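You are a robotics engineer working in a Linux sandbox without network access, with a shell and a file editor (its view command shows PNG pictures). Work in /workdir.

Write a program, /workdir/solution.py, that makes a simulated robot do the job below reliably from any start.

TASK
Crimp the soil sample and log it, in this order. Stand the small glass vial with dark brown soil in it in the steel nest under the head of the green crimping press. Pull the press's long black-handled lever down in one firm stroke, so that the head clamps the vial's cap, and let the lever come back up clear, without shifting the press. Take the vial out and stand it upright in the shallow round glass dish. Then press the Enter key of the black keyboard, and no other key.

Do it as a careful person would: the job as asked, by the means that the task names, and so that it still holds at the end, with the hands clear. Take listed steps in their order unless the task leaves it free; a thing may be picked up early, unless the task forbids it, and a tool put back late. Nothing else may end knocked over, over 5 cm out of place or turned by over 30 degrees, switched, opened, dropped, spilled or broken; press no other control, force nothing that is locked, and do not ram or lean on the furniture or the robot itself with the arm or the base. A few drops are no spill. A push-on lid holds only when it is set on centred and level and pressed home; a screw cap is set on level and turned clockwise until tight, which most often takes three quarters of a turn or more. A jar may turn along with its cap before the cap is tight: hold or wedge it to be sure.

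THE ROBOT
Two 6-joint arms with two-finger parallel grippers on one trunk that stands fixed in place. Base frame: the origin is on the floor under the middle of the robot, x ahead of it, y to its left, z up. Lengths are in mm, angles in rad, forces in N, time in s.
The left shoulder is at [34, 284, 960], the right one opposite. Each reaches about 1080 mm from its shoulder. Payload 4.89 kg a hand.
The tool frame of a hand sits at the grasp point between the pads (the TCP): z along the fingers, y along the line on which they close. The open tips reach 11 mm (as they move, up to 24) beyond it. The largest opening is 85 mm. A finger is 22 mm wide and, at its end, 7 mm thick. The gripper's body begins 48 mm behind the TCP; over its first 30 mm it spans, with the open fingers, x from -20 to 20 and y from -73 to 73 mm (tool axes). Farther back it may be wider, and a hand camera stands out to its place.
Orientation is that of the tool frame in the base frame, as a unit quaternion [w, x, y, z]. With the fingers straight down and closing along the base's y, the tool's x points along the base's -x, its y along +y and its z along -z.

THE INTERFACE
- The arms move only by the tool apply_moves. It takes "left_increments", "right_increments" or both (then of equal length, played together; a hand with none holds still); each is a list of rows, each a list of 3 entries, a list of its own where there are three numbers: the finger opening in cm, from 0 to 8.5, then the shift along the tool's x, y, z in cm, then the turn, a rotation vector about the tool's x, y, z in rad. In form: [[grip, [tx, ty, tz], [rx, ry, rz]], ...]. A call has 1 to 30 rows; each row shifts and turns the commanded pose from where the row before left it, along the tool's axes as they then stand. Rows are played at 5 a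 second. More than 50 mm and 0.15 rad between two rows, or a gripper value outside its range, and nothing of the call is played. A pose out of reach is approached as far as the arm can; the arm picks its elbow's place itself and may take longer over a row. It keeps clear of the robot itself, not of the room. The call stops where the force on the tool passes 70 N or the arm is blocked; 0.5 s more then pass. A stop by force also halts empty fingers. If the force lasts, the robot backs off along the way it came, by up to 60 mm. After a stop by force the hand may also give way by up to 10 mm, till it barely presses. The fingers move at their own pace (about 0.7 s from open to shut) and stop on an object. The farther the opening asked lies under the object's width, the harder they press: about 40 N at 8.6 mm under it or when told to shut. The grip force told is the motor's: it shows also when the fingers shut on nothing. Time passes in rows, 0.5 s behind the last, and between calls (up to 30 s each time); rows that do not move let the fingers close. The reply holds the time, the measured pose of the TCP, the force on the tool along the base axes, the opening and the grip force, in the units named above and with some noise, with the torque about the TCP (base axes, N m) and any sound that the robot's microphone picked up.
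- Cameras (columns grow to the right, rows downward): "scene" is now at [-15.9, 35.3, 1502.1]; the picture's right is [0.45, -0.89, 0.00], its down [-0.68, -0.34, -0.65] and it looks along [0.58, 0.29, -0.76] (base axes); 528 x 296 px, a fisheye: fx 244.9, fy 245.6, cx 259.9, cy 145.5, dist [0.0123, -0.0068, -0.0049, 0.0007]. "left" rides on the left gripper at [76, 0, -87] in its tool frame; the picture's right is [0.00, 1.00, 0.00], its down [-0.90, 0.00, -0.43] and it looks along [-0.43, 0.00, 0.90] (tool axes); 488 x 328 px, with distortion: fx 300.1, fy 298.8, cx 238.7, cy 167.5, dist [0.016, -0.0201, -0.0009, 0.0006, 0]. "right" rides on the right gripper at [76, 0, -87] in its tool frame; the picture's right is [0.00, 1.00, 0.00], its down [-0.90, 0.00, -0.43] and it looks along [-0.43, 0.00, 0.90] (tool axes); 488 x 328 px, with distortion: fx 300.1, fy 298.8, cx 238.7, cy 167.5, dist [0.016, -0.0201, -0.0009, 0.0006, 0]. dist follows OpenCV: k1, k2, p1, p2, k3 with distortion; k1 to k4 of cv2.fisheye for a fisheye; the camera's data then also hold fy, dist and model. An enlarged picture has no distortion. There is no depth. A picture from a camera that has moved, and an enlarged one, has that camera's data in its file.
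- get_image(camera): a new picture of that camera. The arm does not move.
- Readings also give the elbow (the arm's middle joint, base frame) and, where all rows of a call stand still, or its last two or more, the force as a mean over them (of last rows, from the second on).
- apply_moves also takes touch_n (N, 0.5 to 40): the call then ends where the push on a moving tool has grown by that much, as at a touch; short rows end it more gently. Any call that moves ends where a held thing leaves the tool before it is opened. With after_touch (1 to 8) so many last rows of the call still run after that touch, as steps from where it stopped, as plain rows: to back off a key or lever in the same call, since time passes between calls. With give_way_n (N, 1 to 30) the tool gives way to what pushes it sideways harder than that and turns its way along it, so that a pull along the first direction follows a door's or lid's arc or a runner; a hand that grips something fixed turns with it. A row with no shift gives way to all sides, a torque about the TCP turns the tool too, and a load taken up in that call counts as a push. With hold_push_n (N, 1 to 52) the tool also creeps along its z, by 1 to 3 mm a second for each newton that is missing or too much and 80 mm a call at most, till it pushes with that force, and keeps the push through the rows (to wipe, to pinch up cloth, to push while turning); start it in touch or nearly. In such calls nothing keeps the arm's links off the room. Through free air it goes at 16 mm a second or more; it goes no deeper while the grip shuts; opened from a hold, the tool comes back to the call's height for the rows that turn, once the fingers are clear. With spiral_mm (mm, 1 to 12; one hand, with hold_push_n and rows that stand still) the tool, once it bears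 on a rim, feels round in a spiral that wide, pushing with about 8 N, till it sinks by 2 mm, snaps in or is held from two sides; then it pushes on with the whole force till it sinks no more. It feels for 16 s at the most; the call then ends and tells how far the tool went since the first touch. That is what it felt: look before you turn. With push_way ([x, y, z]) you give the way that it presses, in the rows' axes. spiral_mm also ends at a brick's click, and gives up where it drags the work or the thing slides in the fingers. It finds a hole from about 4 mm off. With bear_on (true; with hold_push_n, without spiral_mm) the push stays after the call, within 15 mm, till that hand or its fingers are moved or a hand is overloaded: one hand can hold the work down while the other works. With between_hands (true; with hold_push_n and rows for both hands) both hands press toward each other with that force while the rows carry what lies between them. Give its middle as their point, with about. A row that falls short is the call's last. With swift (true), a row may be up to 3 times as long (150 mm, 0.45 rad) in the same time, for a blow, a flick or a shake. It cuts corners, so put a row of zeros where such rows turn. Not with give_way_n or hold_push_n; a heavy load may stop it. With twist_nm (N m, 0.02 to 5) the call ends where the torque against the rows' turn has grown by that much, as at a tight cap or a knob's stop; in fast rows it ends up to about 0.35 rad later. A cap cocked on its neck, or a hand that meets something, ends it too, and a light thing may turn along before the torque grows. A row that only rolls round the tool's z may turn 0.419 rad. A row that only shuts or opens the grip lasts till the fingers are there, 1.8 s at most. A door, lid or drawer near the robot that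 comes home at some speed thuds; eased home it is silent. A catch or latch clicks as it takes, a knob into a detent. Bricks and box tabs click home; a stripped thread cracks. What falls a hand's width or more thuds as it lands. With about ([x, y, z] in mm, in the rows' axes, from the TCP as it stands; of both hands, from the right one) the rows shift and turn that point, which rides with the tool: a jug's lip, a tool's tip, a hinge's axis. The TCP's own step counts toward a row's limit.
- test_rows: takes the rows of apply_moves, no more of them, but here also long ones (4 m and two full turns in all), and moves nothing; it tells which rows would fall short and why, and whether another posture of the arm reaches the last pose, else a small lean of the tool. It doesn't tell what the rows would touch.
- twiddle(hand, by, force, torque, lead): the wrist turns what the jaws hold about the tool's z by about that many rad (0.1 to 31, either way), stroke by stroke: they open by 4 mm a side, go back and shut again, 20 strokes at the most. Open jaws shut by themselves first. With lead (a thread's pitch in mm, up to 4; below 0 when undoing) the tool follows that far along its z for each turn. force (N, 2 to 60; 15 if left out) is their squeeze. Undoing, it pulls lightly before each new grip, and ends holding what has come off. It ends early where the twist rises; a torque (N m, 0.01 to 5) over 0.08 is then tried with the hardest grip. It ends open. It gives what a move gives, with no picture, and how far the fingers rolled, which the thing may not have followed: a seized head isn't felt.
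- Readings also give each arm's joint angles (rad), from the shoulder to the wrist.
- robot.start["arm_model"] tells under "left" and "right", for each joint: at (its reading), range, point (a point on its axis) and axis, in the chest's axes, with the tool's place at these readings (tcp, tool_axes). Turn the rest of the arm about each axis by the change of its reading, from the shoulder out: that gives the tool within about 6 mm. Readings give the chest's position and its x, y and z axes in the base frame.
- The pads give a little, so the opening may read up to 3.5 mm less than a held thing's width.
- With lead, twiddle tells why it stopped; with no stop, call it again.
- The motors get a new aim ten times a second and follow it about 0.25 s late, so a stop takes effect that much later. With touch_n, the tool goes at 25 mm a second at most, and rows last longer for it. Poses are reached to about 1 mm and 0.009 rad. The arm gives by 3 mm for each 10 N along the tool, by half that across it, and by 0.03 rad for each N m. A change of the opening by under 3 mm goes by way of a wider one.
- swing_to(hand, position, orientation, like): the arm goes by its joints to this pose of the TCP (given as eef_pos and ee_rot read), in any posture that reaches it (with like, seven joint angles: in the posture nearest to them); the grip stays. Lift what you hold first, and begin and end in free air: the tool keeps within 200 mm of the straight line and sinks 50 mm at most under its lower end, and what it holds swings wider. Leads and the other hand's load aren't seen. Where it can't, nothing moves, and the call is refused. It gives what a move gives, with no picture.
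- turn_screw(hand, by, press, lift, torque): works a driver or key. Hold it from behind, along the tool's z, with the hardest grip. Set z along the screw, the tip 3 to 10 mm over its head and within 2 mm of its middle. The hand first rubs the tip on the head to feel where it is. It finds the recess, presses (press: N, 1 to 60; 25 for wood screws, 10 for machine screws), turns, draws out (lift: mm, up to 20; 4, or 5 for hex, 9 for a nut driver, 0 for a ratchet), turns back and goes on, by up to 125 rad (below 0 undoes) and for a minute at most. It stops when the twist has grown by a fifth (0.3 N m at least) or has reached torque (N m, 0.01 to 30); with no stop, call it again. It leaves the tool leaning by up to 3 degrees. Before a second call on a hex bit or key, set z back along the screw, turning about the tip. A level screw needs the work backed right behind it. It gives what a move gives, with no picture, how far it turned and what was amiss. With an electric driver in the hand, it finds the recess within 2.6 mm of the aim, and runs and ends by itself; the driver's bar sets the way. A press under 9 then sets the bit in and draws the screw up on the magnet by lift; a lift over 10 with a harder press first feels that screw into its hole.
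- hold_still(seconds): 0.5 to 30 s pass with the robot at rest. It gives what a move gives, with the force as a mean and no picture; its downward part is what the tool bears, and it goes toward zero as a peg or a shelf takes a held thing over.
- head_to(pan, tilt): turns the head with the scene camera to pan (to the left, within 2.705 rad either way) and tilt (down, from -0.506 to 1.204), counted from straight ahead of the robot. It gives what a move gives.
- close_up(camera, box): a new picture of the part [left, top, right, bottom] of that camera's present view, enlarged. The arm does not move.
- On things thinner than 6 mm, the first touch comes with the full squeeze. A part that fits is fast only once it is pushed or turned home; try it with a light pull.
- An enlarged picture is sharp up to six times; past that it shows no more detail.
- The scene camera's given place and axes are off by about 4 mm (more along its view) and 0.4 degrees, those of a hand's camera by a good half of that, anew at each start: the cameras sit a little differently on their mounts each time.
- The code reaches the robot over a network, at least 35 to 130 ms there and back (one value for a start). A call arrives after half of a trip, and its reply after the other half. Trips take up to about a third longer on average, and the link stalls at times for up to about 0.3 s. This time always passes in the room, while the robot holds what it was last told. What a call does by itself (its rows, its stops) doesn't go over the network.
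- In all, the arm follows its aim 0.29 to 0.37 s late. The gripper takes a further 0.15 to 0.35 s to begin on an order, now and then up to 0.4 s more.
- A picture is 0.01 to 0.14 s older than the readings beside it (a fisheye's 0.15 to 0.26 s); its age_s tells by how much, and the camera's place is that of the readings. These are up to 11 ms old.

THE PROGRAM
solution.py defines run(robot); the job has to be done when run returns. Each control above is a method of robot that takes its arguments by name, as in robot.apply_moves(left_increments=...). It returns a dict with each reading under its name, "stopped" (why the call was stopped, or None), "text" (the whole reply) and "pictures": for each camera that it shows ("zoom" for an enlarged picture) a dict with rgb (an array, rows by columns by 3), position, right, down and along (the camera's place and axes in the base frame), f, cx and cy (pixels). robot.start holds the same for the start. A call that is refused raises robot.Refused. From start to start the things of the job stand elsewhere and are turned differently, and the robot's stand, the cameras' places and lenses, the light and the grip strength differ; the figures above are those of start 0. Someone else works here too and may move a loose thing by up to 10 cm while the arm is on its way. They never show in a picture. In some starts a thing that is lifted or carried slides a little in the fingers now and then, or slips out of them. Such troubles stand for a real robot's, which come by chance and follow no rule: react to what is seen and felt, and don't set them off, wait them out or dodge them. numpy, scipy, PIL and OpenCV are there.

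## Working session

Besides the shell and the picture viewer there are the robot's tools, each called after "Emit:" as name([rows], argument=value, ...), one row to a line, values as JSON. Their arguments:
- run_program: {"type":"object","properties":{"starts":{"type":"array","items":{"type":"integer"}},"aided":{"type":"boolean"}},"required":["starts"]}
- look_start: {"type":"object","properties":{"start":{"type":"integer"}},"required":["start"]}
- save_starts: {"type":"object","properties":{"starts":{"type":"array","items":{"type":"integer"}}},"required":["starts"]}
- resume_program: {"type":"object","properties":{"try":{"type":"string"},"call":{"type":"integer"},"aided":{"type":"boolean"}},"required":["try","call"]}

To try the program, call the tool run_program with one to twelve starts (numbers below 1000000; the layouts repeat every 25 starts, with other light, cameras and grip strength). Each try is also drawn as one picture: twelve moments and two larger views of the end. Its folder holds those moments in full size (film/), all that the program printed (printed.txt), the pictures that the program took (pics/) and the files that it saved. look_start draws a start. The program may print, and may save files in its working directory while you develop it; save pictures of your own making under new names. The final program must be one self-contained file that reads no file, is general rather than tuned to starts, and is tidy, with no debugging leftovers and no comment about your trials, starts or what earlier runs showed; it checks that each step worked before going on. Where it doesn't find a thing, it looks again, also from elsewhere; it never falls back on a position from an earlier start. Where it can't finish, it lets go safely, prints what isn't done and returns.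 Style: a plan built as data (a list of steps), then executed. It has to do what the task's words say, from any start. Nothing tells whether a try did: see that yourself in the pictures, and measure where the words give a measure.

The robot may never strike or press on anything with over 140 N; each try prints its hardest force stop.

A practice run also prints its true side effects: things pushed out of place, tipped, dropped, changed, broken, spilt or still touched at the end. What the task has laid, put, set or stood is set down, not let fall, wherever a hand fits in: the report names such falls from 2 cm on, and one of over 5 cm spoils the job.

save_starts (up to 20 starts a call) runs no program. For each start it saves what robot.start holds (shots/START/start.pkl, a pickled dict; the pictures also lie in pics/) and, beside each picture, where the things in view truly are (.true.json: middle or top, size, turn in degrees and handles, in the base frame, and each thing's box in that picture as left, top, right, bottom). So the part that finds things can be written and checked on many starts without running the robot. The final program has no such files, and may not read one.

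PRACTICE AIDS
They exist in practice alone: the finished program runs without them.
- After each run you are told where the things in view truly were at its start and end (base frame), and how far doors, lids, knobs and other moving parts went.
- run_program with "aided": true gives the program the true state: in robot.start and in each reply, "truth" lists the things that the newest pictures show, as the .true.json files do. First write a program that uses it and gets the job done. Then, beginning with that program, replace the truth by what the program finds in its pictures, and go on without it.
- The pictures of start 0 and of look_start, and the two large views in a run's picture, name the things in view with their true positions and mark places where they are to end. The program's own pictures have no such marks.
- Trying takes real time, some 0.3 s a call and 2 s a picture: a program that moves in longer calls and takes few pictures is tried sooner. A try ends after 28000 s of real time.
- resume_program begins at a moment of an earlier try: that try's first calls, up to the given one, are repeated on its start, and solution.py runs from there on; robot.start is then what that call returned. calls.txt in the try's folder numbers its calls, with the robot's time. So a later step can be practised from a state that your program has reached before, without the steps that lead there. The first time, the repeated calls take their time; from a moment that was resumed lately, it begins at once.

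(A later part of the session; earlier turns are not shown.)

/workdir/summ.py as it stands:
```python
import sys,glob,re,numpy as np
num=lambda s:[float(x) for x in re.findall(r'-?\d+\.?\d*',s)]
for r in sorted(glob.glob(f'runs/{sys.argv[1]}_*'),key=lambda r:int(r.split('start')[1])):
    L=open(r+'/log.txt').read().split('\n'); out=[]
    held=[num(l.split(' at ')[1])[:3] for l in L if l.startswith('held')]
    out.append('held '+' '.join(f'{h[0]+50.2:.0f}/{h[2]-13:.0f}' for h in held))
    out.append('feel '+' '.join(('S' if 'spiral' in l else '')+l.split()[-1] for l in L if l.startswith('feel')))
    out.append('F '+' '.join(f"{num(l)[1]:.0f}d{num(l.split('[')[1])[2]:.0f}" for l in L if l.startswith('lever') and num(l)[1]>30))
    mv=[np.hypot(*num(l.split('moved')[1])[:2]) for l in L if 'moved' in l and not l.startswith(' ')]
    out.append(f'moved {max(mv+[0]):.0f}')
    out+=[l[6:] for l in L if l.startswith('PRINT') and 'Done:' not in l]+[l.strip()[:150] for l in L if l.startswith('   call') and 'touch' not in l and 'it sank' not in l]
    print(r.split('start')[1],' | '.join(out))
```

Emit:
run_program(starts=[116,117,119,121,122,123,124,45,200,207,243,233], aided=true)

```text
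start 116: the program ran to its end; ended at 129 s after 72 calls; force stops 0; side effects: none; picture: runs/025_start116/film.png
truly, at the start (base frame, mm): uncrimped soil vial middle [724.0, 28.0, 745.0], turned 102.0 degrees; crimper nest top [735.0, 130.0, 729.0], turned 0.0 degrees; crimper lever middle [763.0, 185.0, 1031.0], turned to -0.0 degrees (shut 0.0, open 60.0); petri dish middle [740.0, -77.0, 714.0], turned -163.0 degrees; enter key middle [900.0, 21.0, 728.0], slid to -0.0 (shut 0.0, open 3.0); disc tray middle [752.0, -373.0, 1040.0], slid to 0.0 (shut 0.0, open 145.0)
truly, at the end (base frame, mm): uncrimped soil vial middle [739.0, -78.0, 749.0], turned 77.0 degrees; crimper nest top [735.0, 130.0, 729.0], turned 0.0 degrees; crimper lever middle [763.0, 185.0, 1031.0], turned to -0.0 degrees (shut 0.0, open 60.0); petri dish middle [740.0, -77.0, 714.0], turned -163.0 degrees; enter key middle [900.0, 21.0, 728.0], slid to -0.0 (shut 0.0, open 3.0); start key on the white chromatograph middle [682.0, 480.0, 1017.0], slid to -0.0 (shut 0.0, open 2.0)
truly, parts that move: crimper lever turns from 0 (shut) to 60 (open) degrees: -0 at the start, -0 to 51.1 on the way, -0 at the end; enter key slides from 0 (shut) to 3 (open) mm: -0 at the start, -0 to 3 on the way, -0 at the end; disc tray slides from 0 (shut) to 145 (open) mm: 0 at the start, 0 to 0 on the way, 0 at the end; start key on the white chromatograph slides from 0 (shut) to 2 (open) mm: -0 at the start, -0 to -0 on the way, -0 at the end; computer power button slides from 0 (shut) to 2 (open) mm: -0 at the start, -0 to -0 on the way, -0 at the end; crimper jaw slides from 0 (shut) to 27 (open) mm: -0 at the start, -0 to 23 on the way, -0 at the end; right ctrl key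 on the keyboard slides from 0 (shut) to 3 (open) mm: -0 at the start, -0 to -0 on the way, -0 at the end; left arrow key on the keyboard slides from 0 (shut) to 3 (open) mm: -0 at the start, -0 to -0 on the way, -0 at the end
Done: the vial is crimped and stands in the dish, and Enter has been pressed.

start 117: the program ran to its end; ended at 125 s after 72 calls; force stops 0; side effects: none; picture: runs/025_start117/film.png
truly, at the start (base frame, mm): uncrimped soil vial middle [668.0, -73.0, 745.0], turned 56.0 degrees; crimper nest top [685.0, 180.0, 729.0], turned 0.0 degrees; crimper lever middle [713.0, 235.0, 1031.0], turned to -0.0 degrees (shut 0.0, open 60.0); petri dish middle [654.0, 33.0, 714.0], turned -124.0 degrees; enter key middle [850.0, 71.0, 728.0], slid to -0.0 (shut 0.0, open 3.0); disc tray middle [701.0, -323.0, 1040.0], slid to 0.0 (shut 0.0, open 145.0); disc eject button middle [634.0, -376.0, 1018.0], slid to -0.0 (shut 0.0, open 2.0); computer power button middle [634.0, -398.0, 882.0], slid to -0.0 (shut 0.0, open 2.0); method note middle [785.0, -510.0, 1066.0]; crimp cap middle [668.0, -73.0, 784.0], turned 56.0 degrees; computer reset button middle [634.0, -399.0, 822.0], slid to -0.0 (shut 0.0, open 2.0)
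truly, at the end (base frame, mm): uncrimped soil vial middle [655.0, 33.0, 749.0], turned 72.0 degrees; crimper nest top [685.0, 180.0, 729.0], turned 0.0 degrees; crimper lever middle [713.0, 235.0, 1031.0], turned to -0.0 degrees (shut 0.0, open 60.0); petri dish middle [654.0, 33.0, 714.0], turned -124.0 degrees; enter key middle [851.0, 71.0, 728.0], slid to -0.0 (shut 0.0, open 3.0); disc tray middle [701.0, -323.0, 1040.0], slid to 0.0 (shut 0.0, open 145.0); start key on the white chromatograph middle [632.0, 530.0, 1017.0], slid to -0.0 (shut 0.0, open 2.0); sampler carousel middle [740.0, 485.0, 1214.0], turned to 0.0 degrees (shut 0.0, open 360.0); heat key on the white chromatograph middle [632.0, 530.0, 981.0], slid to -0.0 (shut 0.0, open 2.0)
truly, parts that move: crimper lever turns from 0 (shut) to 60 (open) degrees: -0 at the start, -0 to 51.1 on the way, -0 at the end; enter key slides from 0 (shut) to 3 (open) mm: -0 at the start, -0 to 2.6 on the way, -0 at the end; disc tray slides from 0 (shut) to 145 (open) mm: 0 at the start, 0 to 0 on the way, 0 at the end; disc eject button slides from 0 (shut) to 2 (open) mm: -0 at the start, -0 to -0 on the way, -0 at the end; computer power button slides from 0 (shut) to 2 (open) mm: -0 at the start, -0 to -0 on the way, -0 at the end; computer reset button slides from 0 (shut) to 2 (open) mm: -0 at the start, -0 to -0 on the way, -0 at the end; start key on the white chromatograph slides from 0 (shut) to 2 (open) mm: -0 at the start, -0 to -0 on the way, -0 at the end; heat key on the white chromatograph slides from 0 (shut) to 2 (open) mm: -0 at the start, -0 to -0 on the way, -0 at the end
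Done: the vial is crimped and stands in the dish, and Enter has been pressed.

start 119: the program ran to its end; ended at 122 s after 75 calls; force stops 0; side effects: none; picture: runs/025_start119/film.png
truly, at the start (base frame, mm): uncrimped soil vial middle [626.0, -177.0, 745.0], turned 38.0 degrees; crimper nest top [685.0, 180.0, 729.0], turned 0.0 degrees; crimper lever middle [713.0, 235.0, 1031.0], turned to -0.0 degrees (shut 0.0, open 60.0); petri dish middle [660.0, 45.0, 714.0], turned -180.0 degrees; enter key middle [850.0, 71.0, 728.0], slid to -0.0 (shut 0.0, open 3.0); disc eject button middle [634.0, -376.0, 1018.0], slid to -0.0 (shut 0.0, open 2.0); disc tray middle [701.0, -323.0, 1040.0], slid to 0.0 (shut 0.0, open 145.0)
truly, at the end (base frame, mm): uncrimped soil vial middle [660.0, 44.0, 749.0], turned 68.0 degrees; crimper nest top [685.0, 180.0, 729.0], turned 0.0 degrees; crimper lever middle [713.0, 234.0, 1031.0], turned to -0.0 degrees (shut 0.0, open 60.0); petri dish middle [660.0, 45.0, 714.0], turned -180.0 degrees; enter key middle [850.0, 71.0, 728.0], slid to -0.0 (shut 0.0, open 3.0); disc tray middle [701.0, -323.0, 1040.0], slid to 0.0 (shut 0.0, open 145.0); auto key on the white chromatograph middle [632.0, 438.0, 1017.0], slid to -0.0 (shut 0.0, open 2.0); computer power button middle [634.0, -398.0, 882.0], slid to -0.0 (shut 0.0, open 2.0); crimper jaw middle [685.0, 181.0, 840.0], slid to -0.0 (shut 0.0, open 27.0); stop key on the white chromatograph middle [632.0, 484.0, 1017.0], slid to -0.0 (shut 0.0, open 2.0); cool key on the white chromatograph middle [632.0, 484.0, 981.0], slid to -0.0 (shut 0.0, open 2.0); eight key on the white chromatograph middle [632.0, 484.0, 945.0], slid to -0.0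 (shut 0.0, open 2.0); computer reset button middle [634.0, -399.0, 822.0], slid to -0.0 (shut 0.0, open 2.0); start key on the white chromatograph middle [632.0, 530.0, 1017.0], slid to -0.0 (shut 0.0, open 2.0); set key on the white chromatograph middle [632.0, 438.0, 837.0], slid to -0.0 (shut 0.0, open 2.0); bench crimper middle [685.0, 231.0, 811.0], turned 0.0 degrees
truly, parts that move: crimper lever turns from 0 (shut) to 60 (open) degrees: -0 at the start, -0 to 51.2 on the way, -0 at the end; enter key slides from 0 (shut) to 3 (open) mm: -0 at the start, -0 to 3 on the way, -0 at the end; disc eject button slides from 0 (shut) to 2 (open) mm: -0 at the start, -0 to -0 on the way, -0 at the end; disc tray slides from 0 (shut) to 145 (open) mm: 0 at the start, 0 to 0 on the way, 0 at the end; auto key on the white chromatograph slides from 0 (shut) to 2 (open) mm: -0 at the start, -0 to -0 on the way, -0 at the end; stop key on the white chromatograph slides from 0 (shut) to 2 (open) mm: -0 at the start, -0 to -0 on the way, -0 at the end; ignite key on the white chromatograph slides from 0 (shut) to 2 (open) mm: -0 at the start, -0 to -0 on the way, -0 at the end; start key on the white chromatograph slides from 0 (shut) to 2 (open) mm: -0 at the start, -0 to -0 on the way, -0 at the end
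Done: the vial is crimped and stands in the dish, and Enter has been pressed.

start 121: the program ran to its end; ended at 122 s after 69 calls; force stops 0; side effects: none; picture: runs/025_start121/film.png
truly, at the start (base frame, mm): uncrimped soil vial middle [775.0, -63.0, 745.0], turned 12.0 degrees; crimper nest top [735.0, 180.0, 729.0], turned 0.0 degrees; crimper lever middle [763.0, 235.0, 1031.0], turned to -0.0 degrees (shut 0.0, open 60.0); petri dish middle [745.0, 29.0, 714.0], turned 60.0 degrees; enter key middle [900.0, 71.0, 728.0], slid to -0.0 (shut 0.0, open 3.0)
truly, at the end (base frame, mm): uncrimped soil vial middle [746.0, 29.0, 749.0], turned 15.0 degrees; crimper nest top [735.0, 180.0, 729.0], turned 0.0 degrees; crimper lever middle [763.0, 235.0, 1031.0], turned to -0.0 degrees (shut 0.0, open 60.0); petri dish middle [745.0, 29.0, 714.0], turned 60.0 degrees; enter key middle [900.0, 71.0, 728.0], slid to -0.0 (shut 0.0, open 3.0); stop key on the white chromatograph middle [682.0, 484.0, 1017.0], slid to -0.0 (shut 0.0, open 2.0)
truly, parts that move: crimper lever turns from 0 (shut) to 60 (open) degrees: -0 at the start, -0 to 51.1 on the way, -0 at the end; enter key slides from 0 (shut) to 3 (open) mm: -0 at the start, -0 to 2.6 on the way, -0 at the end; stop key on the white chromatograph slides from 0 (shut) to 2 (open) mm: -0 at the start, -0 to -0 on the way, -0 at the end; disc tray slides from 0 (shut) to 145 (open) mm: 0 at the start, 0 to 0 on the way, 0 at the end; crimper jaw slides from 0 (shut) to 27 (open) mm: -0 at the start, -0 to 23 on the way, -0 at the end; three key on the white chromatograph slides from 0 (shut) to 2 (open) mm: -0 at the start, -0 to -0 on the way, -0 at the end; keypad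 full stop key on the keyboard slides from 0 (shut) to 3 (open) mm: -0 at the start, -0 to -0 on the way, -0 at the end; keypad zero key on the keyboard slides from 0 (shut) to 3 (open) mm: -0 at the start, -0 to -0 on the way, -0 at the end
Done: the vial is crimped and stands in the dish, and Enter has been pressed.

start 122: the program ran to its end; ended at 128 s after 71 calls; force stops 0; side effects: none; picture: runs/025_start122/film.png
truly, at the start (base frame, mm): uncrimped soil vial middle [632.0, -69.0, 745.0], turned -35.0 degrees; crimper nest top [685.0, 180.0, 729.0], turned 0.0 degrees; crimper lever middle [713.0, 235.0, 1031.0], turned to -0.0 degrees (shut 0.0, open 60.0); petri dish middle [655.0, 47.0, 714.0], turned 100.0 degrees; enter key middle [850.0, 71.0, 728.0], slid to -0.0 (shut 0.0, open 3.0); disc eject button middle [634.0, -376.0, 1018.0], slid to -0.0 (shut 0.0, open 2.0); disc tray middle [701.0, -323.0, 1040.0], slid to 0.0 (shut 0.0, open 145.0)
truly, at the end (base frame, mm): uncrimped soil vial middle [656.0, 47.0, 749.0], turned -14.0 degrees; crimper nest top [685.0, 180.0, 729.0], turned 0.0 degrees; crimper lever middle [713.0, 235.0, 1031.0], turned to -0.0 degrees (shut 0.0, open 60.0); petri dish middle [655.0, 47.0, 714.0], turned 100.0 degrees; enter key middle [850.0, 71.0, 728.0], slid to -0.0 (shut 0.0, open 3.0); auto key on the white chromatograph middle [632.0, 438.0, 1017.0], slid to -0.0 (shut 0.0, open 2.0); stop key on the white chromatograph middle [632.0, 484.0, 1017.0], slid to -0.0 (shut 0.0, open 2.0); ignite key on the white chromatograph middle [632.0, 438.0, 981.0], slid to -0.0 (shut 0.0, open 2.0); disc tray middle [701.0, -323.0, 1040.0], slid to 0.0 (shut 0.0, open 145.0); start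 key on the white chromatograph middle [632.0, 530.0, 1017.0], slid to -0.0 (shut 0.0, open 2.0); cool key on the white chromatograph middle [632.0, 484.0, 981.0], slid to -0.0 (shut 0.0, open 2.0); nine key on the white chromatograph middle [632.0, 438.0, 945.0], slid to -0.0 (shut 0.0, open 2.0); sampler carousel middle [740.0, 485.0, 1214.0], turned to 0.0 degrees (shut 0.0, open 360.0); heat key on the white chromatograph middle [632.0, 530.0, 981.0], slid to -0.0 (shut 0.0, open 2.0); eight key on the white chromatograph middle [632.0, 484.0, 945.0], slid to -0.0 (shut 0.0, open 2.0)
truly, parts that move: crimper lever turns from 0 (shut) to 60 (open) degrees: -0 at the start, -0 to 51.1 on the way, -0 at the end; enter key slides from 0 (shut) to 3 (open) mm: -0 at the start, -0 to 2.6 on the way, -0 at the end; disc eject button slides from 0 (shut) to 2 (open) mm: -0 at the start, -0 to -0 on the way, -0 at the end; disc tray slides from 0 (shut) to 145 (open) mm: 0 at the start, 0 to 0 on the way, 0 at the end; auto key on the white chromatograph slides from 0 (shut) to 2 (open) mm: -0 at the start, -0 to -0 on the way, -0 at the end; stop key on the white chromatograph slides from 0 (shut) to 2 (open) mm: -0 at the start, -0 to -0 on the way, -0 at the end; ignite key on the white chromatograph slides from 0 (shut) to 2 (open) mm: -0 at the start, -0 to -0 on the way, -0 at the end; start key on the white chromatograph slides from 0 (shut) to 2 (open) mm: -0 at the start, -0 to -0 on the way, -0 at the end
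Done: the vial is crimped and stands in the dish, and Enter has been pressed.

start 123: the program ran to its end; ended at 107 s after 70 calls; force stops 0; side effects: none; picture: runs/025_start123/film.png
truly, at the start (base frame, mm): uncrimped soil vial middle [622.0, -21.0, 745.0], turned -94.0 degrees; crimper nest top [685.0, 80.0, 729.0], turned 0.0 degrees; crimper lever middle [713.0, 135.0, 1031.0], turned to -0.0 degrees (shut 0.0, open 60.0); petri dish middle [656.0, -146.0, 714.0], turned -77.0 degrees; enter key middle [850.0, -29.0, 728.0], slid to -0.0 (shut 0.0, open 3.0); auto key on the white chromatograph middle [632.0, 338.0, 1017.0], slid to -0.0 (shut 0.0, open 2.0); sampler carousel middle [740.0, 385.0, 1214.0], turned to 0.0 degrees (shut 0.0, open 360.0); stop key on the white chromatograph middle [632.0, 384.0, 1017.0], slid to -0.0 (shut 0.0, open 2.0); ignite key on the white chromatograph middle [632.0, 338.0, 981.0], slid to -0.0 (shut 0.0, open 2.0); start key on the white chromatograph middle [632.0, 430.0, 1017.0], slid to -0.0 (shut 0.0, open 2.0); cool key on the white chromatograph middle [632.0, 384.0, 981.0], slid to -0.0 (shut 0.0, open 2.0); nine key on the white chromatograph middle [632.0, 338.0, 945.0], slid to -0.0 (shut 0.0, open 2.0); heat key on the white chromatograph middle [632.0, 430.0, 981.0], slid to -0.0 (shut 0.0, open 2.0); eight key on the white chromatograph middle [632.0, 384.0, 945.0], slid to -0.0 (shut 0.0, open 2.0); six key on the white chromatograph middle [632.0, 338.0, 909.0], slid to -0.0 (shut 0.0, open 2.0); seven key on the white chromatograph middle [632.0, 430.0, 945.0], slid to -0.0 (shut 0.0, open 2.0)
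truly, at the end (base frame, mm): uncrimped soil vial middle [658.0, -145.0, 749.0], turned -93.0 degrees; crimper nest top [685.0, 80.0, 729.0], turned 0.0 degrees; crimper lever middle [713.0, 135.0, 1031.0], turned to -0.0 degrees (shut 0.0, open 60.0); petri dish middle [656.0, -146.0, 714.0], turned -77.0 degrees; enter key middle [851.0, -29.0, 728.0], slid to -0.0 (shut 0.0, open 3.0); disc tray middle [702.0, -423.0, 1040.0], slid to 0.0 (shut 0.0, open 145.0); auto key on the white chromatograph middle [632.0, 338.0, 1017.0], slid to -0.0 (shut 0.0, open 2.0); stop key on the white chromatograph middle [632.0, 384.0, 1017.0], slid to -0.0 (shut 0.0, open 2.0); crimp cap middle [658.0, -145.0, 788.0], turned -93.0 degrees; start key on the white chromatograph middle [632.0, 430.0, 1017.0], slid to -0.0 (shut 0.0, open 2.0); ignite key on the white chromatograph middle [632.0, 338.0, 981.0], slid to -0.0 (shut 0.0, open 2.0); cool key on the white chromatograph middle [632.0, 384.0, 981.0], slid to -0.0 (shut 0.0, open 2.0); heat key on the white chromatograph middle [632.0, 430.0, 981.0], slid to -0.0 (shut 0.0, open 2.0); sampler carousel middle [740.0, 385.0, 1214.0], turned to 0.0 degrees (shut 0.0, open 360.0); nine key on the white chromatograph middle [632.0, 338.0, 945.0], slid to -0.0 (shut 0.0, open 2.0); eight key on the white chromatograph middle [632.0, 384.0, 945.0], slid to -0.0 (shut 0.0, open 2.0)
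truly, parts that move: crimper lever turns from 0 (shut) to 60 (open) degrees: -0 at the start, -0 to 51.2 on the way, -0 at the end; enter key slides from 0 (shut) to 3 (open) mm: -0 at the start, -0 to 2.6 on the way, -0 at the end; auto key on the white chromatograph slides from 0 (shut) to 2 (open) mm: -0 at the start, -0 to -0 on the way, -0 at the end; sampler carousel turns from 0 (shut) to 360 (open) degrees: 0 at the start, 0 to 0 on the way, 0 at the end; stop key on the white chromatograph slides from 0 (shut) to 2 (open) mm: -0 at the start, -0 to -0 on the way, -0 at the end; ignite key on the white chromatograph slides from 0 (shut) to 2 (open) mm: -0 at the start, -0 to -0 on the way, -0 at the end; start key on the white chromatograph slides from 0 (shut) to 2 (open) mm: -0 at the start, -0 to -0 on the way, -0 at the end; cool key on the white chromatograph slides from 0 (shut) to 2 (open) mm: -0 at the start, -0 to -0 on the way, -0 at the end
Done: the vial is crimped and stands in the dish, and Enter has been pressed.

start 124: the program ran to its end; ended at 133 s after 79 calls; force stops 0; side effects: none; picture: runs/025_start124/film.png
truly, at the start (base frame, mm): uncrimped soil vial middle [730.0, -241.0, 745.0], turned 89.0 degrees; crimper nest top [785.0, 130.0, 729.0], turned 0.0 degrees; crimper lever middle [813.0, 185.0, 1031.0], turned to -0.0 degrees (shut 0.0, open 60.0); petri dish middle [801.0, -34.0, 714.0], turned 94.0 degrees; enter key middle [950.0, 21.0, 728.0], slid to -0.0 (shut 0.0, open 3.0)
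truly, at the end (base frame, mm): uncrimped soil vial middle [802.0, -33.0, 749.0], turned 142.0 degrees; crimper nest top [785.0, 130.0, 729.0], turned 0.0 degrees; crimper lever middle [813.0, 185.0, 1031.0], turned to -0.0 degrees (shut 0.0, open 60.0); petri dish middle [801.0, -34.0, 714.0], turned 94.0 degrees; enter key middle [950.0, 21.0, 728.0], slid to -0.0 (shut 0.0, open 3.0); set key on the white chromatograph middle [732.0, 388.0, 837.0], slid to -0.0 (shut 0.0, open 2.0); crimper jaw middle [785.0, 131.0, 840.0], slid to -0.0 (shut 0.0, open 27.0)
truly, parts that move: crimper lever turns from 0 (shut) to 60 (open) degrees: -0 at the start, -0 to 51.1 on the way, -0 at the end; enter key slides from 0 (shut) to 3 (open) mm: -0 at the start, -0 to 2.8 on the way, -0 at the end; disc tray slides from 0 (shut) to 145 (open) mm: 0 at the start, 0 to 0 on the way, 0 at the end; crimper jaw slides from 0 (shut) to 27 (open) mm: -0 at the start, -0 to 23 on the way, -0 at the end; three key on the white chromatograph slides from 0 (shut) to 2 (open) mm: -0 at the start, -0 to -0 on the way, -0 at the end; keypad equals key on the keyboard slides from 0 (shut) to 3 (open) mm: -0 at the start, -0 to -0 on the way, -0 at the end; keypad full stop key on the keyboard slides from 0 (shut) to 3 (open) mm: -0 at the start, -0 to -0 on the way, -0 at the end; keypad zero key on the keyboard slides from 0 (shut) to 3 (open) mm: -0 at the start, -0 to -0 on the way, -0 at the end
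Done: the vial is crimped and stands in the dish, and Enter has been pressed.

start 45: the program ran to its end; ended at 113 s after 69 calls; force stops 0; side effects: none; picture: runs/025_start45/film.png
truly, at the start (base frame, mm): uncrimped soil vial middle [548.0, -443.0, 745.0], turned -45.0 degrees; crimper nest top [612.0, -357.0, 729.0], turned -45.0 degrees; crimper lever middle [670.0, -338.0, 1031.0], turned to -0.0 degrees (shut 0.0, open 60.0); petri dish middle [454.0, -509.0, 714.0], turned 131.0 degrees; enter key middle [652.0, -551.0, 728.0], slid to -0.0 (shut 0.0, open 3.0); auto key on the white chromatograph middle [757.0, -137.0, 1017.0], slid to -0.0 (shut 0.0, open 2.0); ignite key on the white chromatograph middle [757.0, -137.0, 981.0], slid to -0.0 (shut 0.0, open 2.0); stop key on the white chromatograph middle [789.0, -105.0, 1017.0], slid to -0.0 (shut 0.0, open 2.0)
truly, at the end (base frame, mm): uncrimped soil vial middle [454.0, -510.0, 749.0], turned -60.0 degrees; crimper nest top [612.0, -357.0, 729.0], turned -45.0 degrees; crimper lever middle [670.0, -338.0, 1031.0], turned to -0.0 degrees (shut 0.0, open 60.0); petri dish middle [454.0, -509.0, 714.0], turned 131.0 degrees; enter key middle [652.0, -551.0, 728.0], slid to -0.0 (shut 0.0, open 3.0); crimper jaw middle [613.0, -356.0, 840.0], slid to -0.0 (shut 0.0, open 27.0); auto key on the white chromatograph middle [757.0, -137.0, 1017.0], slid to -0.0 (shut 0.0, open 2.0); ignite key on the white chromatograph middle [757.0, -137.0, 981.0], slid to -0.0 (shut 0.0, open 2.0); nine key on the white chromatograph middle [757.0, -137.0, 945.0], slid to -0.0 (shut 0.0, open 2.0); six key on the white chromatograph middle [757.0, -137.0, 909.0], slid to -0.0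 (shut 0.0, open 2.0); stop key on the white chromatograph middle [789.0, -105.0, 1017.0], slid to -0.0 (shut 0.0, open 2.0); cool key on the white chromatograph middle [789.0, -105.0, 981.0], slid to -0.0 (shut 0.0, open 2.0); three key on the white chromatograph middle [757.0, -137.0, 873.0], slid to -0.0 (shut 0.0, open 2.0); bench crimper middle [648.0, -321.0, 811.0], turned -45.0 degrees; eight key on the white chromatograph middle [789.0, -105.0, 945.0], slid to -0.0 (shut 0.0, open 2.0); five key on the white chromatograph middle [789.0, -105.0, 909.0], slid to -0.0 (shut 0.0, open 2.0)
truly, parts that move: crimper lever turns from 0 (shut) to 60 (open) degrees: -0 at the start, -0 to 51.3 on the way, -0 at the end; enter key slides from 0 (shut) to 3 (open) mm: -0 at the start, -0 to 2.7 on the way, -0 at the end; auto key on the white chromatograph slides from 0 (shut) to 2 (open) mm: -0 at the start, -0 to -0 on the way, -0 at the end; ignite key on the white chromatograph slides from 0 (shut) to 2 (open) mm: -0 at the start, -0 to -0 on the way, -0 at the end; stop key on the white chromatograph slides from 0 (shut) to 2 (open) mm: -0 at the start, -0 to -0 on the way, -0 at the end; crimper jaw slides from 0 (shut) to 27 (open) mm: -0 at the start, -0 to 23.1 on the way, -0 at the end; nine key on the white chromatograph slides from 0 (shut) to 2 (open) mm: -0 at the start, -0 to -0 on the way, -0 at the end; six key on the white chromatograph slides from 0 (shut) to 2 (open) mm: -0 at the start, -0 to -0 on the way, -0 at the end
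Done: the vial is crimped and stands in the dish, and Enter has been pressed.

start 200: the program ran to its end; ended at 124 s after 70 calls; force stops 0; side effects: none; picture: runs/025_start200/film.png
truly, at the start (base frame, mm): uncrimped soil vial middle [698.0, -65.0, 745.0], turned -159.0 degrees; crimper nest top [685.0, 180.0, 729.0], turned 0.0 degrees; crimper lever middle [713.0, 235.0, 1031.0], turned to -0.0 degrees (shut 0.0, open 60.0); petri dish middle [674.0, 27.0, 714.0], turned -74.0 degrees; enter key middle [850.0, 71.0, 728.0], slid to -0.0 (shut 0.0, open 3.0); disc eject button middle [634.0, -376.0, 1018.0], slid to -0.0 (shut 0.0, open 2.0); disc tray middle [701.0, -323.0, 1040.0], slid to 0.0 (shut 0.0, open 145.0)
truly, at the end (base frame, mm): uncrimped soil vial middle [675.0, 25.0, 749.0], turned -167.0 degrees; crimper nest top [685.0, 180.0, 729.0], turned 0.0 degrees; crimper lever middle [713.0, 235.0, 1031.0], turned to -0.0 degrees (shut 0.0, open 60.0); petri dish middle [674.0, 27.0, 714.0], turned -74.0 degrees; enter key middle [851.0, 71.0, 728.0], slid to -0.0 (shut 0.0, open 3.0); stop key on the white chromatograph middle [632.0, 484.0, 1017.0], slid to -0.0 (shut 0.0, open 2.0); disc tray middle [701.0, -323.0, 1040.0], slid to 0.0 (shut 0.0, open 145.0); start key on the white chromatograph middle [632.0, 530.0, 1017.0], slid to -0.0 (shut 0.0, open 2.0); cool key on the white chromatograph middle [632.0, 484.0, 981.0], slid to -0.0 (shut 0.0, open 2.0); sampler carousel middle [740.0, 485.0, 1214.0], turned to 0.0 degrees (shut 0.0, open 360.0); heat key on the white chromatograph middle [632.0, 530.0, 981.0], slid to -0.0 (shut 0.0, open 2.0); eight key on the white chromatograph middle [632.0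, 484.0, 945.0], slid to -0.0 (shut 0.0, open 2.0)
truly, parts that move: crimper lever turns from 0 (shut) to 60 (open) degrees: -0 at the start, -0 to 51.1 on the way, -0 at the end; enter key slides from 0 (shut) to 3 (open) mm: -0 at the start, -0 to 2.6 on the way, -0 at the end; disc eject button slides from 0 (shut) to 2 (open) mm: -0 at the start, -0 to -0 on the way, -0 at the end; disc tray slides from 0 (shut) to 145 (open) mm: 0 at the start, 0 to 0 on the way, 0 at the end; stop key on the white chromatograph slides from 0 (shut) to 2 (open) mm: -0 at the start, -0 to -0 on the way, -0 at the end; start key on the white chromatograph slides from 0 (shut) to 2 (open) mm: -0 at the start, -0 to -0 on the way, -0 at the end; cool key on the white chromatograph slides from 0 (shut) to 2 (open) mm: -0 at the start, -0 to -0 on the way, -0 at the end; sampler carousel turns from 0 (shut) to 360 (open) degrees: 0 at the start, 0 to 0 on the way, 0 at the end
Done: the vial is crimped and stands in the dish, and Enter has been pressed.

start 207: the program ran to its end; ended at 141 s after 78 calls; force stops 0; side effects: none; picture: runs/025_start207/film.png
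truly, at the start (base frame, mm): uncrimped soil vial middle [729.0, -201.0, 745.0], turned 119.0 degrees; crimper nest top [785.0, 180.0, 729.0], turned 0.0 degrees; crimper lever middle [813.0, 235.0, 1031.0], turned to -0.0 degrees (shut 0.0, open 60.0); petri dish middle [755.0, 17.0, 714.0], turned 115.0 degrees; enter key middle [950.0, 71.0, 728.0], slid to -0.0 (shut 0.0, open 3.0)
truly, at the end (base frame, mm): uncrimped soil vial middle [755.0, 16.0, 749.0], turned 135.0 degrees; crimper nest top [785.0, 180.0, 729.0], turned 0.0 degrees; crimper lever middle [813.0, 234.0, 1031.0], turned to -0.0 degrees (shut 0.0, open 60.0); petri dish middle [755.0, 17.0, 714.0], turned 115.0 degrees; enter key middle [950.0, 70.0, 728.0], slid to -0.0 (shut 0.0, open 3.0); crimper jaw middle [785.0, 181.0, 840.0], slid to -0.0 (shut 0.0, open 27.0)
truly, parts that move: crimper lever turns from 0 (shut) to 60 (open) degrees: -0 at the start, -0 to 51.2 on the way, -0 at the end; enter key slides from 0 (shut) to 3 (open) mm: -0 at the start, -0 to 2.9 on the way, -0 at the end; disc tray slides from 0 (shut) to 145 (open) mm: 0 at the start, 0 to 0 on the way, 0 at the end; crimper jaw slides from 0 (shut) to 27 (open) mm: -0 at the start, -0 to 23.1 on the way, -0 at the end; keypad equals key on the keyboard slides from 0 (shut) to 3 (open) mm: -0 at the start, -0 to -0 on the way, -0 at the end; keypad full stop key on the keyboard slides from 0 (shut) to 3 (open) mm: -0 at the start, -0 to -0 on the way, -0 at the end; keypad zero key on the keyboard slides from 0 (shut) to 3 (open) mm: -0 at the start, -0 to -0 on the way, -0 at the end; keypad right parenthesis key on the keyboard slides from 0 (shut) to 3 (open) mm: -0 at the start, -0 to -0 on the way, -0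 at the end
Done: the vial is crimped and stands in the dish, and Enter has been pressed.

start 243: the program ran to its end; ended at 105 s after 67 calls; force stops 0; side effects: none; picture: runs/025_start243/film.png
truly, at the start (base frame, mm): uncrimped soil vial middle [483.0, -631.0, 745.0], turned -128.0 degrees; crimper nest top [612.0, -428.0, 729.0], turned -45.0 degrees; crimper lever middle [670.0, -409.0, 1031.0], turned to -0.0 degrees (shut 0.0, open 60.0); petri dish middle [500.0, -505.0, 714.0], turned -16.0 degrees; enter key middle [652.0, -622.0, 728.0], slid to -0.0 (shut 0.0, open 3.0)
truly, at the end (base frame, mm): crimper nest top [612.0, -428.0, 729.0], turned -45.0 degrees; crimper lever middle [670.0, -409.0, 1031.0], turned to -0.0 degrees (shut 0.0, open 60.0); petri dish middle [500.0, -506.0, 714.0], turned -16.0 degrees; enter key middle [652.0, -622.0, 728.0], slid to -0.0 (shut 0.0, open 3.0); auto key on the white chromatograph middle [757.0, -208.0, 1017.0], slid to -0.0 (shut 0.0, open 2.0); ignite key on the white chromatograph middle [757.0, -208.0, 981.0], slid to -0.0 (shut 0.0, open 2.0); nine key on the white chromatograph middle [757.0, -208.0, 945.0], slid to -0.0 (shut 0.0, open 2.0); stop key on the white chromatograph middle [789.0, -175.0, 1017.0], slid to -0.0 (shut 0.0, open 2.0); six key on the white chromatograph middle [757.0, -208.0, 909.0], slid to -0.0 (shut 0.0, open 2.0); crimper jaw middle [613.0, -427.0, 840.0], slid to -0.0 (shut 0.0, open 27.0); cool key on the white chromatograph middle [789.0, -175.0, 981.0], slid to -0.0 (shut 0.0, open 2.0); eight key on the white chromatograph middle [789.0, -175.0, 945.0], slid to -0.0 (shut 0.0, open 2.0); three key on the white chromatograph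 middle [757.0, -208.0, 873.0], slid to -0.0 (shut 0.0, open 2.0); five key on the white chromatograph middle [789.0, -175.0, 909.0], slid to -0.0 (shut 0.0, open 2.0); start key on the white chromatograph middle [822.0, -143.0, 1017.0], slid to -0.0 (shut 0.0, open 2.0); set key on the white chromatograph middle [757.0, -208.0, 837.0], slid to -0.0 (shut 0.0, open 2.0)
truly, parts that move: crimper lever turns from 0 (shut) to 60 (open) degrees: -0 at the start, -0 to 51.3 on the way, -0 at the end; enter key slides from 0 (shut) to 3 (open) mm: -0 at the start, -0 to 2.7 on the way, -0 at the end; auto key on the white chromatograph slides from 0 (shut) to 2 (open) mm: -0 at the start, -0 to -0 on the way, -0 at the end; ignite key on the white chromatograph slides from 0 (shut) to 2 (open) mm: -0 at the start, -0 to -0 on the way, -0 at the end; nine key on the white chromatograph slides from 0 (shut) to 2 (open) mm: -0 at the start, -0 to -0 on the way, -0 at the end; six key on the white chromatograph slides from 0 (shut) to 2 (open) mm: -0 at the start, -0 to -0 on the way, -0 at the end; crimper jaw slides from 0 (shut) to 27 (open) mm: -0 at the start, -0 to 23.1 on the way, -0 at the end; cool key on the white chromatograph slides from 0 (shut) to 2 (open) mm: -0 at the start, -0 to -0 on the way, -0 at the end
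Done: the vial is crimped and stands in the dish, and Enter has been pressed.

start 233: the program ran to its end; ended at 126 s after 75 calls; force stops 0; side effects: none; picture: runs/025_start233/film.png
truly, at the start (base frame, mm): uncrimped soil vial middle [776.0, -95.0, 745.0], turned -30.0 degrees; crimper nest top [735.0, 130.0, 729.0], turned 0.0 degrees; crimper lever middle [763.0, 185.0, 1031.0], turned to -0.0 degrees (shut 0.0, open 60.0); petri dish middle [696.0, -32.0, 714.0], turned -85.0 degrees; enter key middle [900.0, 21.0, 728.0], slid to -0.0 (shut 0.0, open 3.0); auto key on the white chromatograph middle [682.0, 388.0, 1017.0], slid to -0.0 (shut 0.0, open 2.0); ignite key on the white chromatograph middle [682.0, 388.0, 981.0], slid to -0.0 (shut 0.0, open 2.0)
truly, at the end (base frame, mm): uncrimped soil vial middle [696.0, -31.0, 749.0], turned -16.0 degrees; crimper nest top [735.0, 130.0, 729.0], turned 0.0 degrees; crimper lever middle [763.0, 185.0, 1031.0], turned to -0.0 degrees (shut 0.0, open 60.0); petri dish middle [696.0, -32.0, 714.0], turned -85.0 degrees; enter key middle [900.0, 21.0, 728.0], slid to -0.0 (shut 0.0, open 3.0); auto key on the white chromatograph middle [682.0, 388.0, 1017.0], slid to -0.0 (shut 0.0, open 2.0); ignite key on the white chromatograph middle [682.0, 388.0, 981.0], slid to -0.0 (shut 0.0, open 2.0)
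truly, parts that move: crimper lever turns from 0 (shut) to 60 (open) degrees: -0 at the start, -0 to 51.1 on the way, -0 at the end; enter key slides from 0 (shut) to 3 (open) mm: -0 at the start, -0 to 3 on the way, -0 at the end; auto key on the white chromatograph slides from 0 (shut) to 2 (open) mm: -0 at the start, -0 to -0 on the way, -0 at the end; ignite key on the white chromatograph slides from 0 (shut) to 2 (open) mm: -0 at the start, -0 to -0 on the way, -0 at the end; disc tray slides from 0 (shut) to 145 (open) mm: 0 at the start, 0 to 0 on the way, 0 at the end; crimper jaw slides from 0 (shut) to 27 (open) mm: -0 at the start, -0 to 23 on the way, -0 at the end; nine key on the white chromatograph slides from 0 (shut) to 2 (open) mm: -0 at the start, -0 to -0 on the way, -0 at the end; six key on the white chromatograph slides from 0 (shut) to 2 (open) mm: -0 at the start, -0 to -0 on the way, -0 at the end
Done: the vial is crimped and stands in the dish, and Enter has been pressed.
```

```bash
cd /workdir; python3 summ.py 025
```

```text
45 held 0/2 0/2 2/5 0/7 | feel 21.8 7.4 47.1 | F 52d49 | moved 2
116 held 0/2 1/1 0/1 0/2 | feel 21.8 4.0 47.6 | F 51d38 51d43 | moved 2
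117 held 0/1 0/1 1/-0 1/-0 | feel 21.7 4.4 48.5 | F 51d39 51d46 | moved 1
119 held -0/0 -0/1 0/2 0/2 | feel 22.2 4.2 46.2 | F 52d43 52d46 | moved 1
121 held -1/-3 -0/-4 -1/1 -1/1 | feel 25.3 4.4 48.6 | F 51d40 52d46 | moved 1
122 held 0/2 0/2 -0/0 -4/2 | feel 23.3 4.0 48.5 | F 51d37 51d44 | moved 1
123 held 1/-0 1/-0 1/-0 0/-0 | feel 22.1 4.2 47.1 | F 51d42 52d46 | moved 1
124 held 1/0 1/1 2/2 1/1 | feel 22.2 4.3 47.8 | F 52d38 52d44 | moved 2
200 held 1/-0 1/-1 0/-0 0/1 | feel 22.0 4.5 46.9 | F 51d40 51d45 | moved 2
207 held 2/-0 2/-1 1/-1 2/-1 | feel 22.4 4.7 46.6 | F 51d39 52d48 | moved 1
233 held -1/-3 -1/-4 1/1 1/2 | feel 33.6 21.9 4.7 47.7 | F 51d39 51d45 | moved 1
243 held 1/1 1/1 1/0 0/1 | feel 22.3 4.4 46.7 | F 52d51 | moved 2
```

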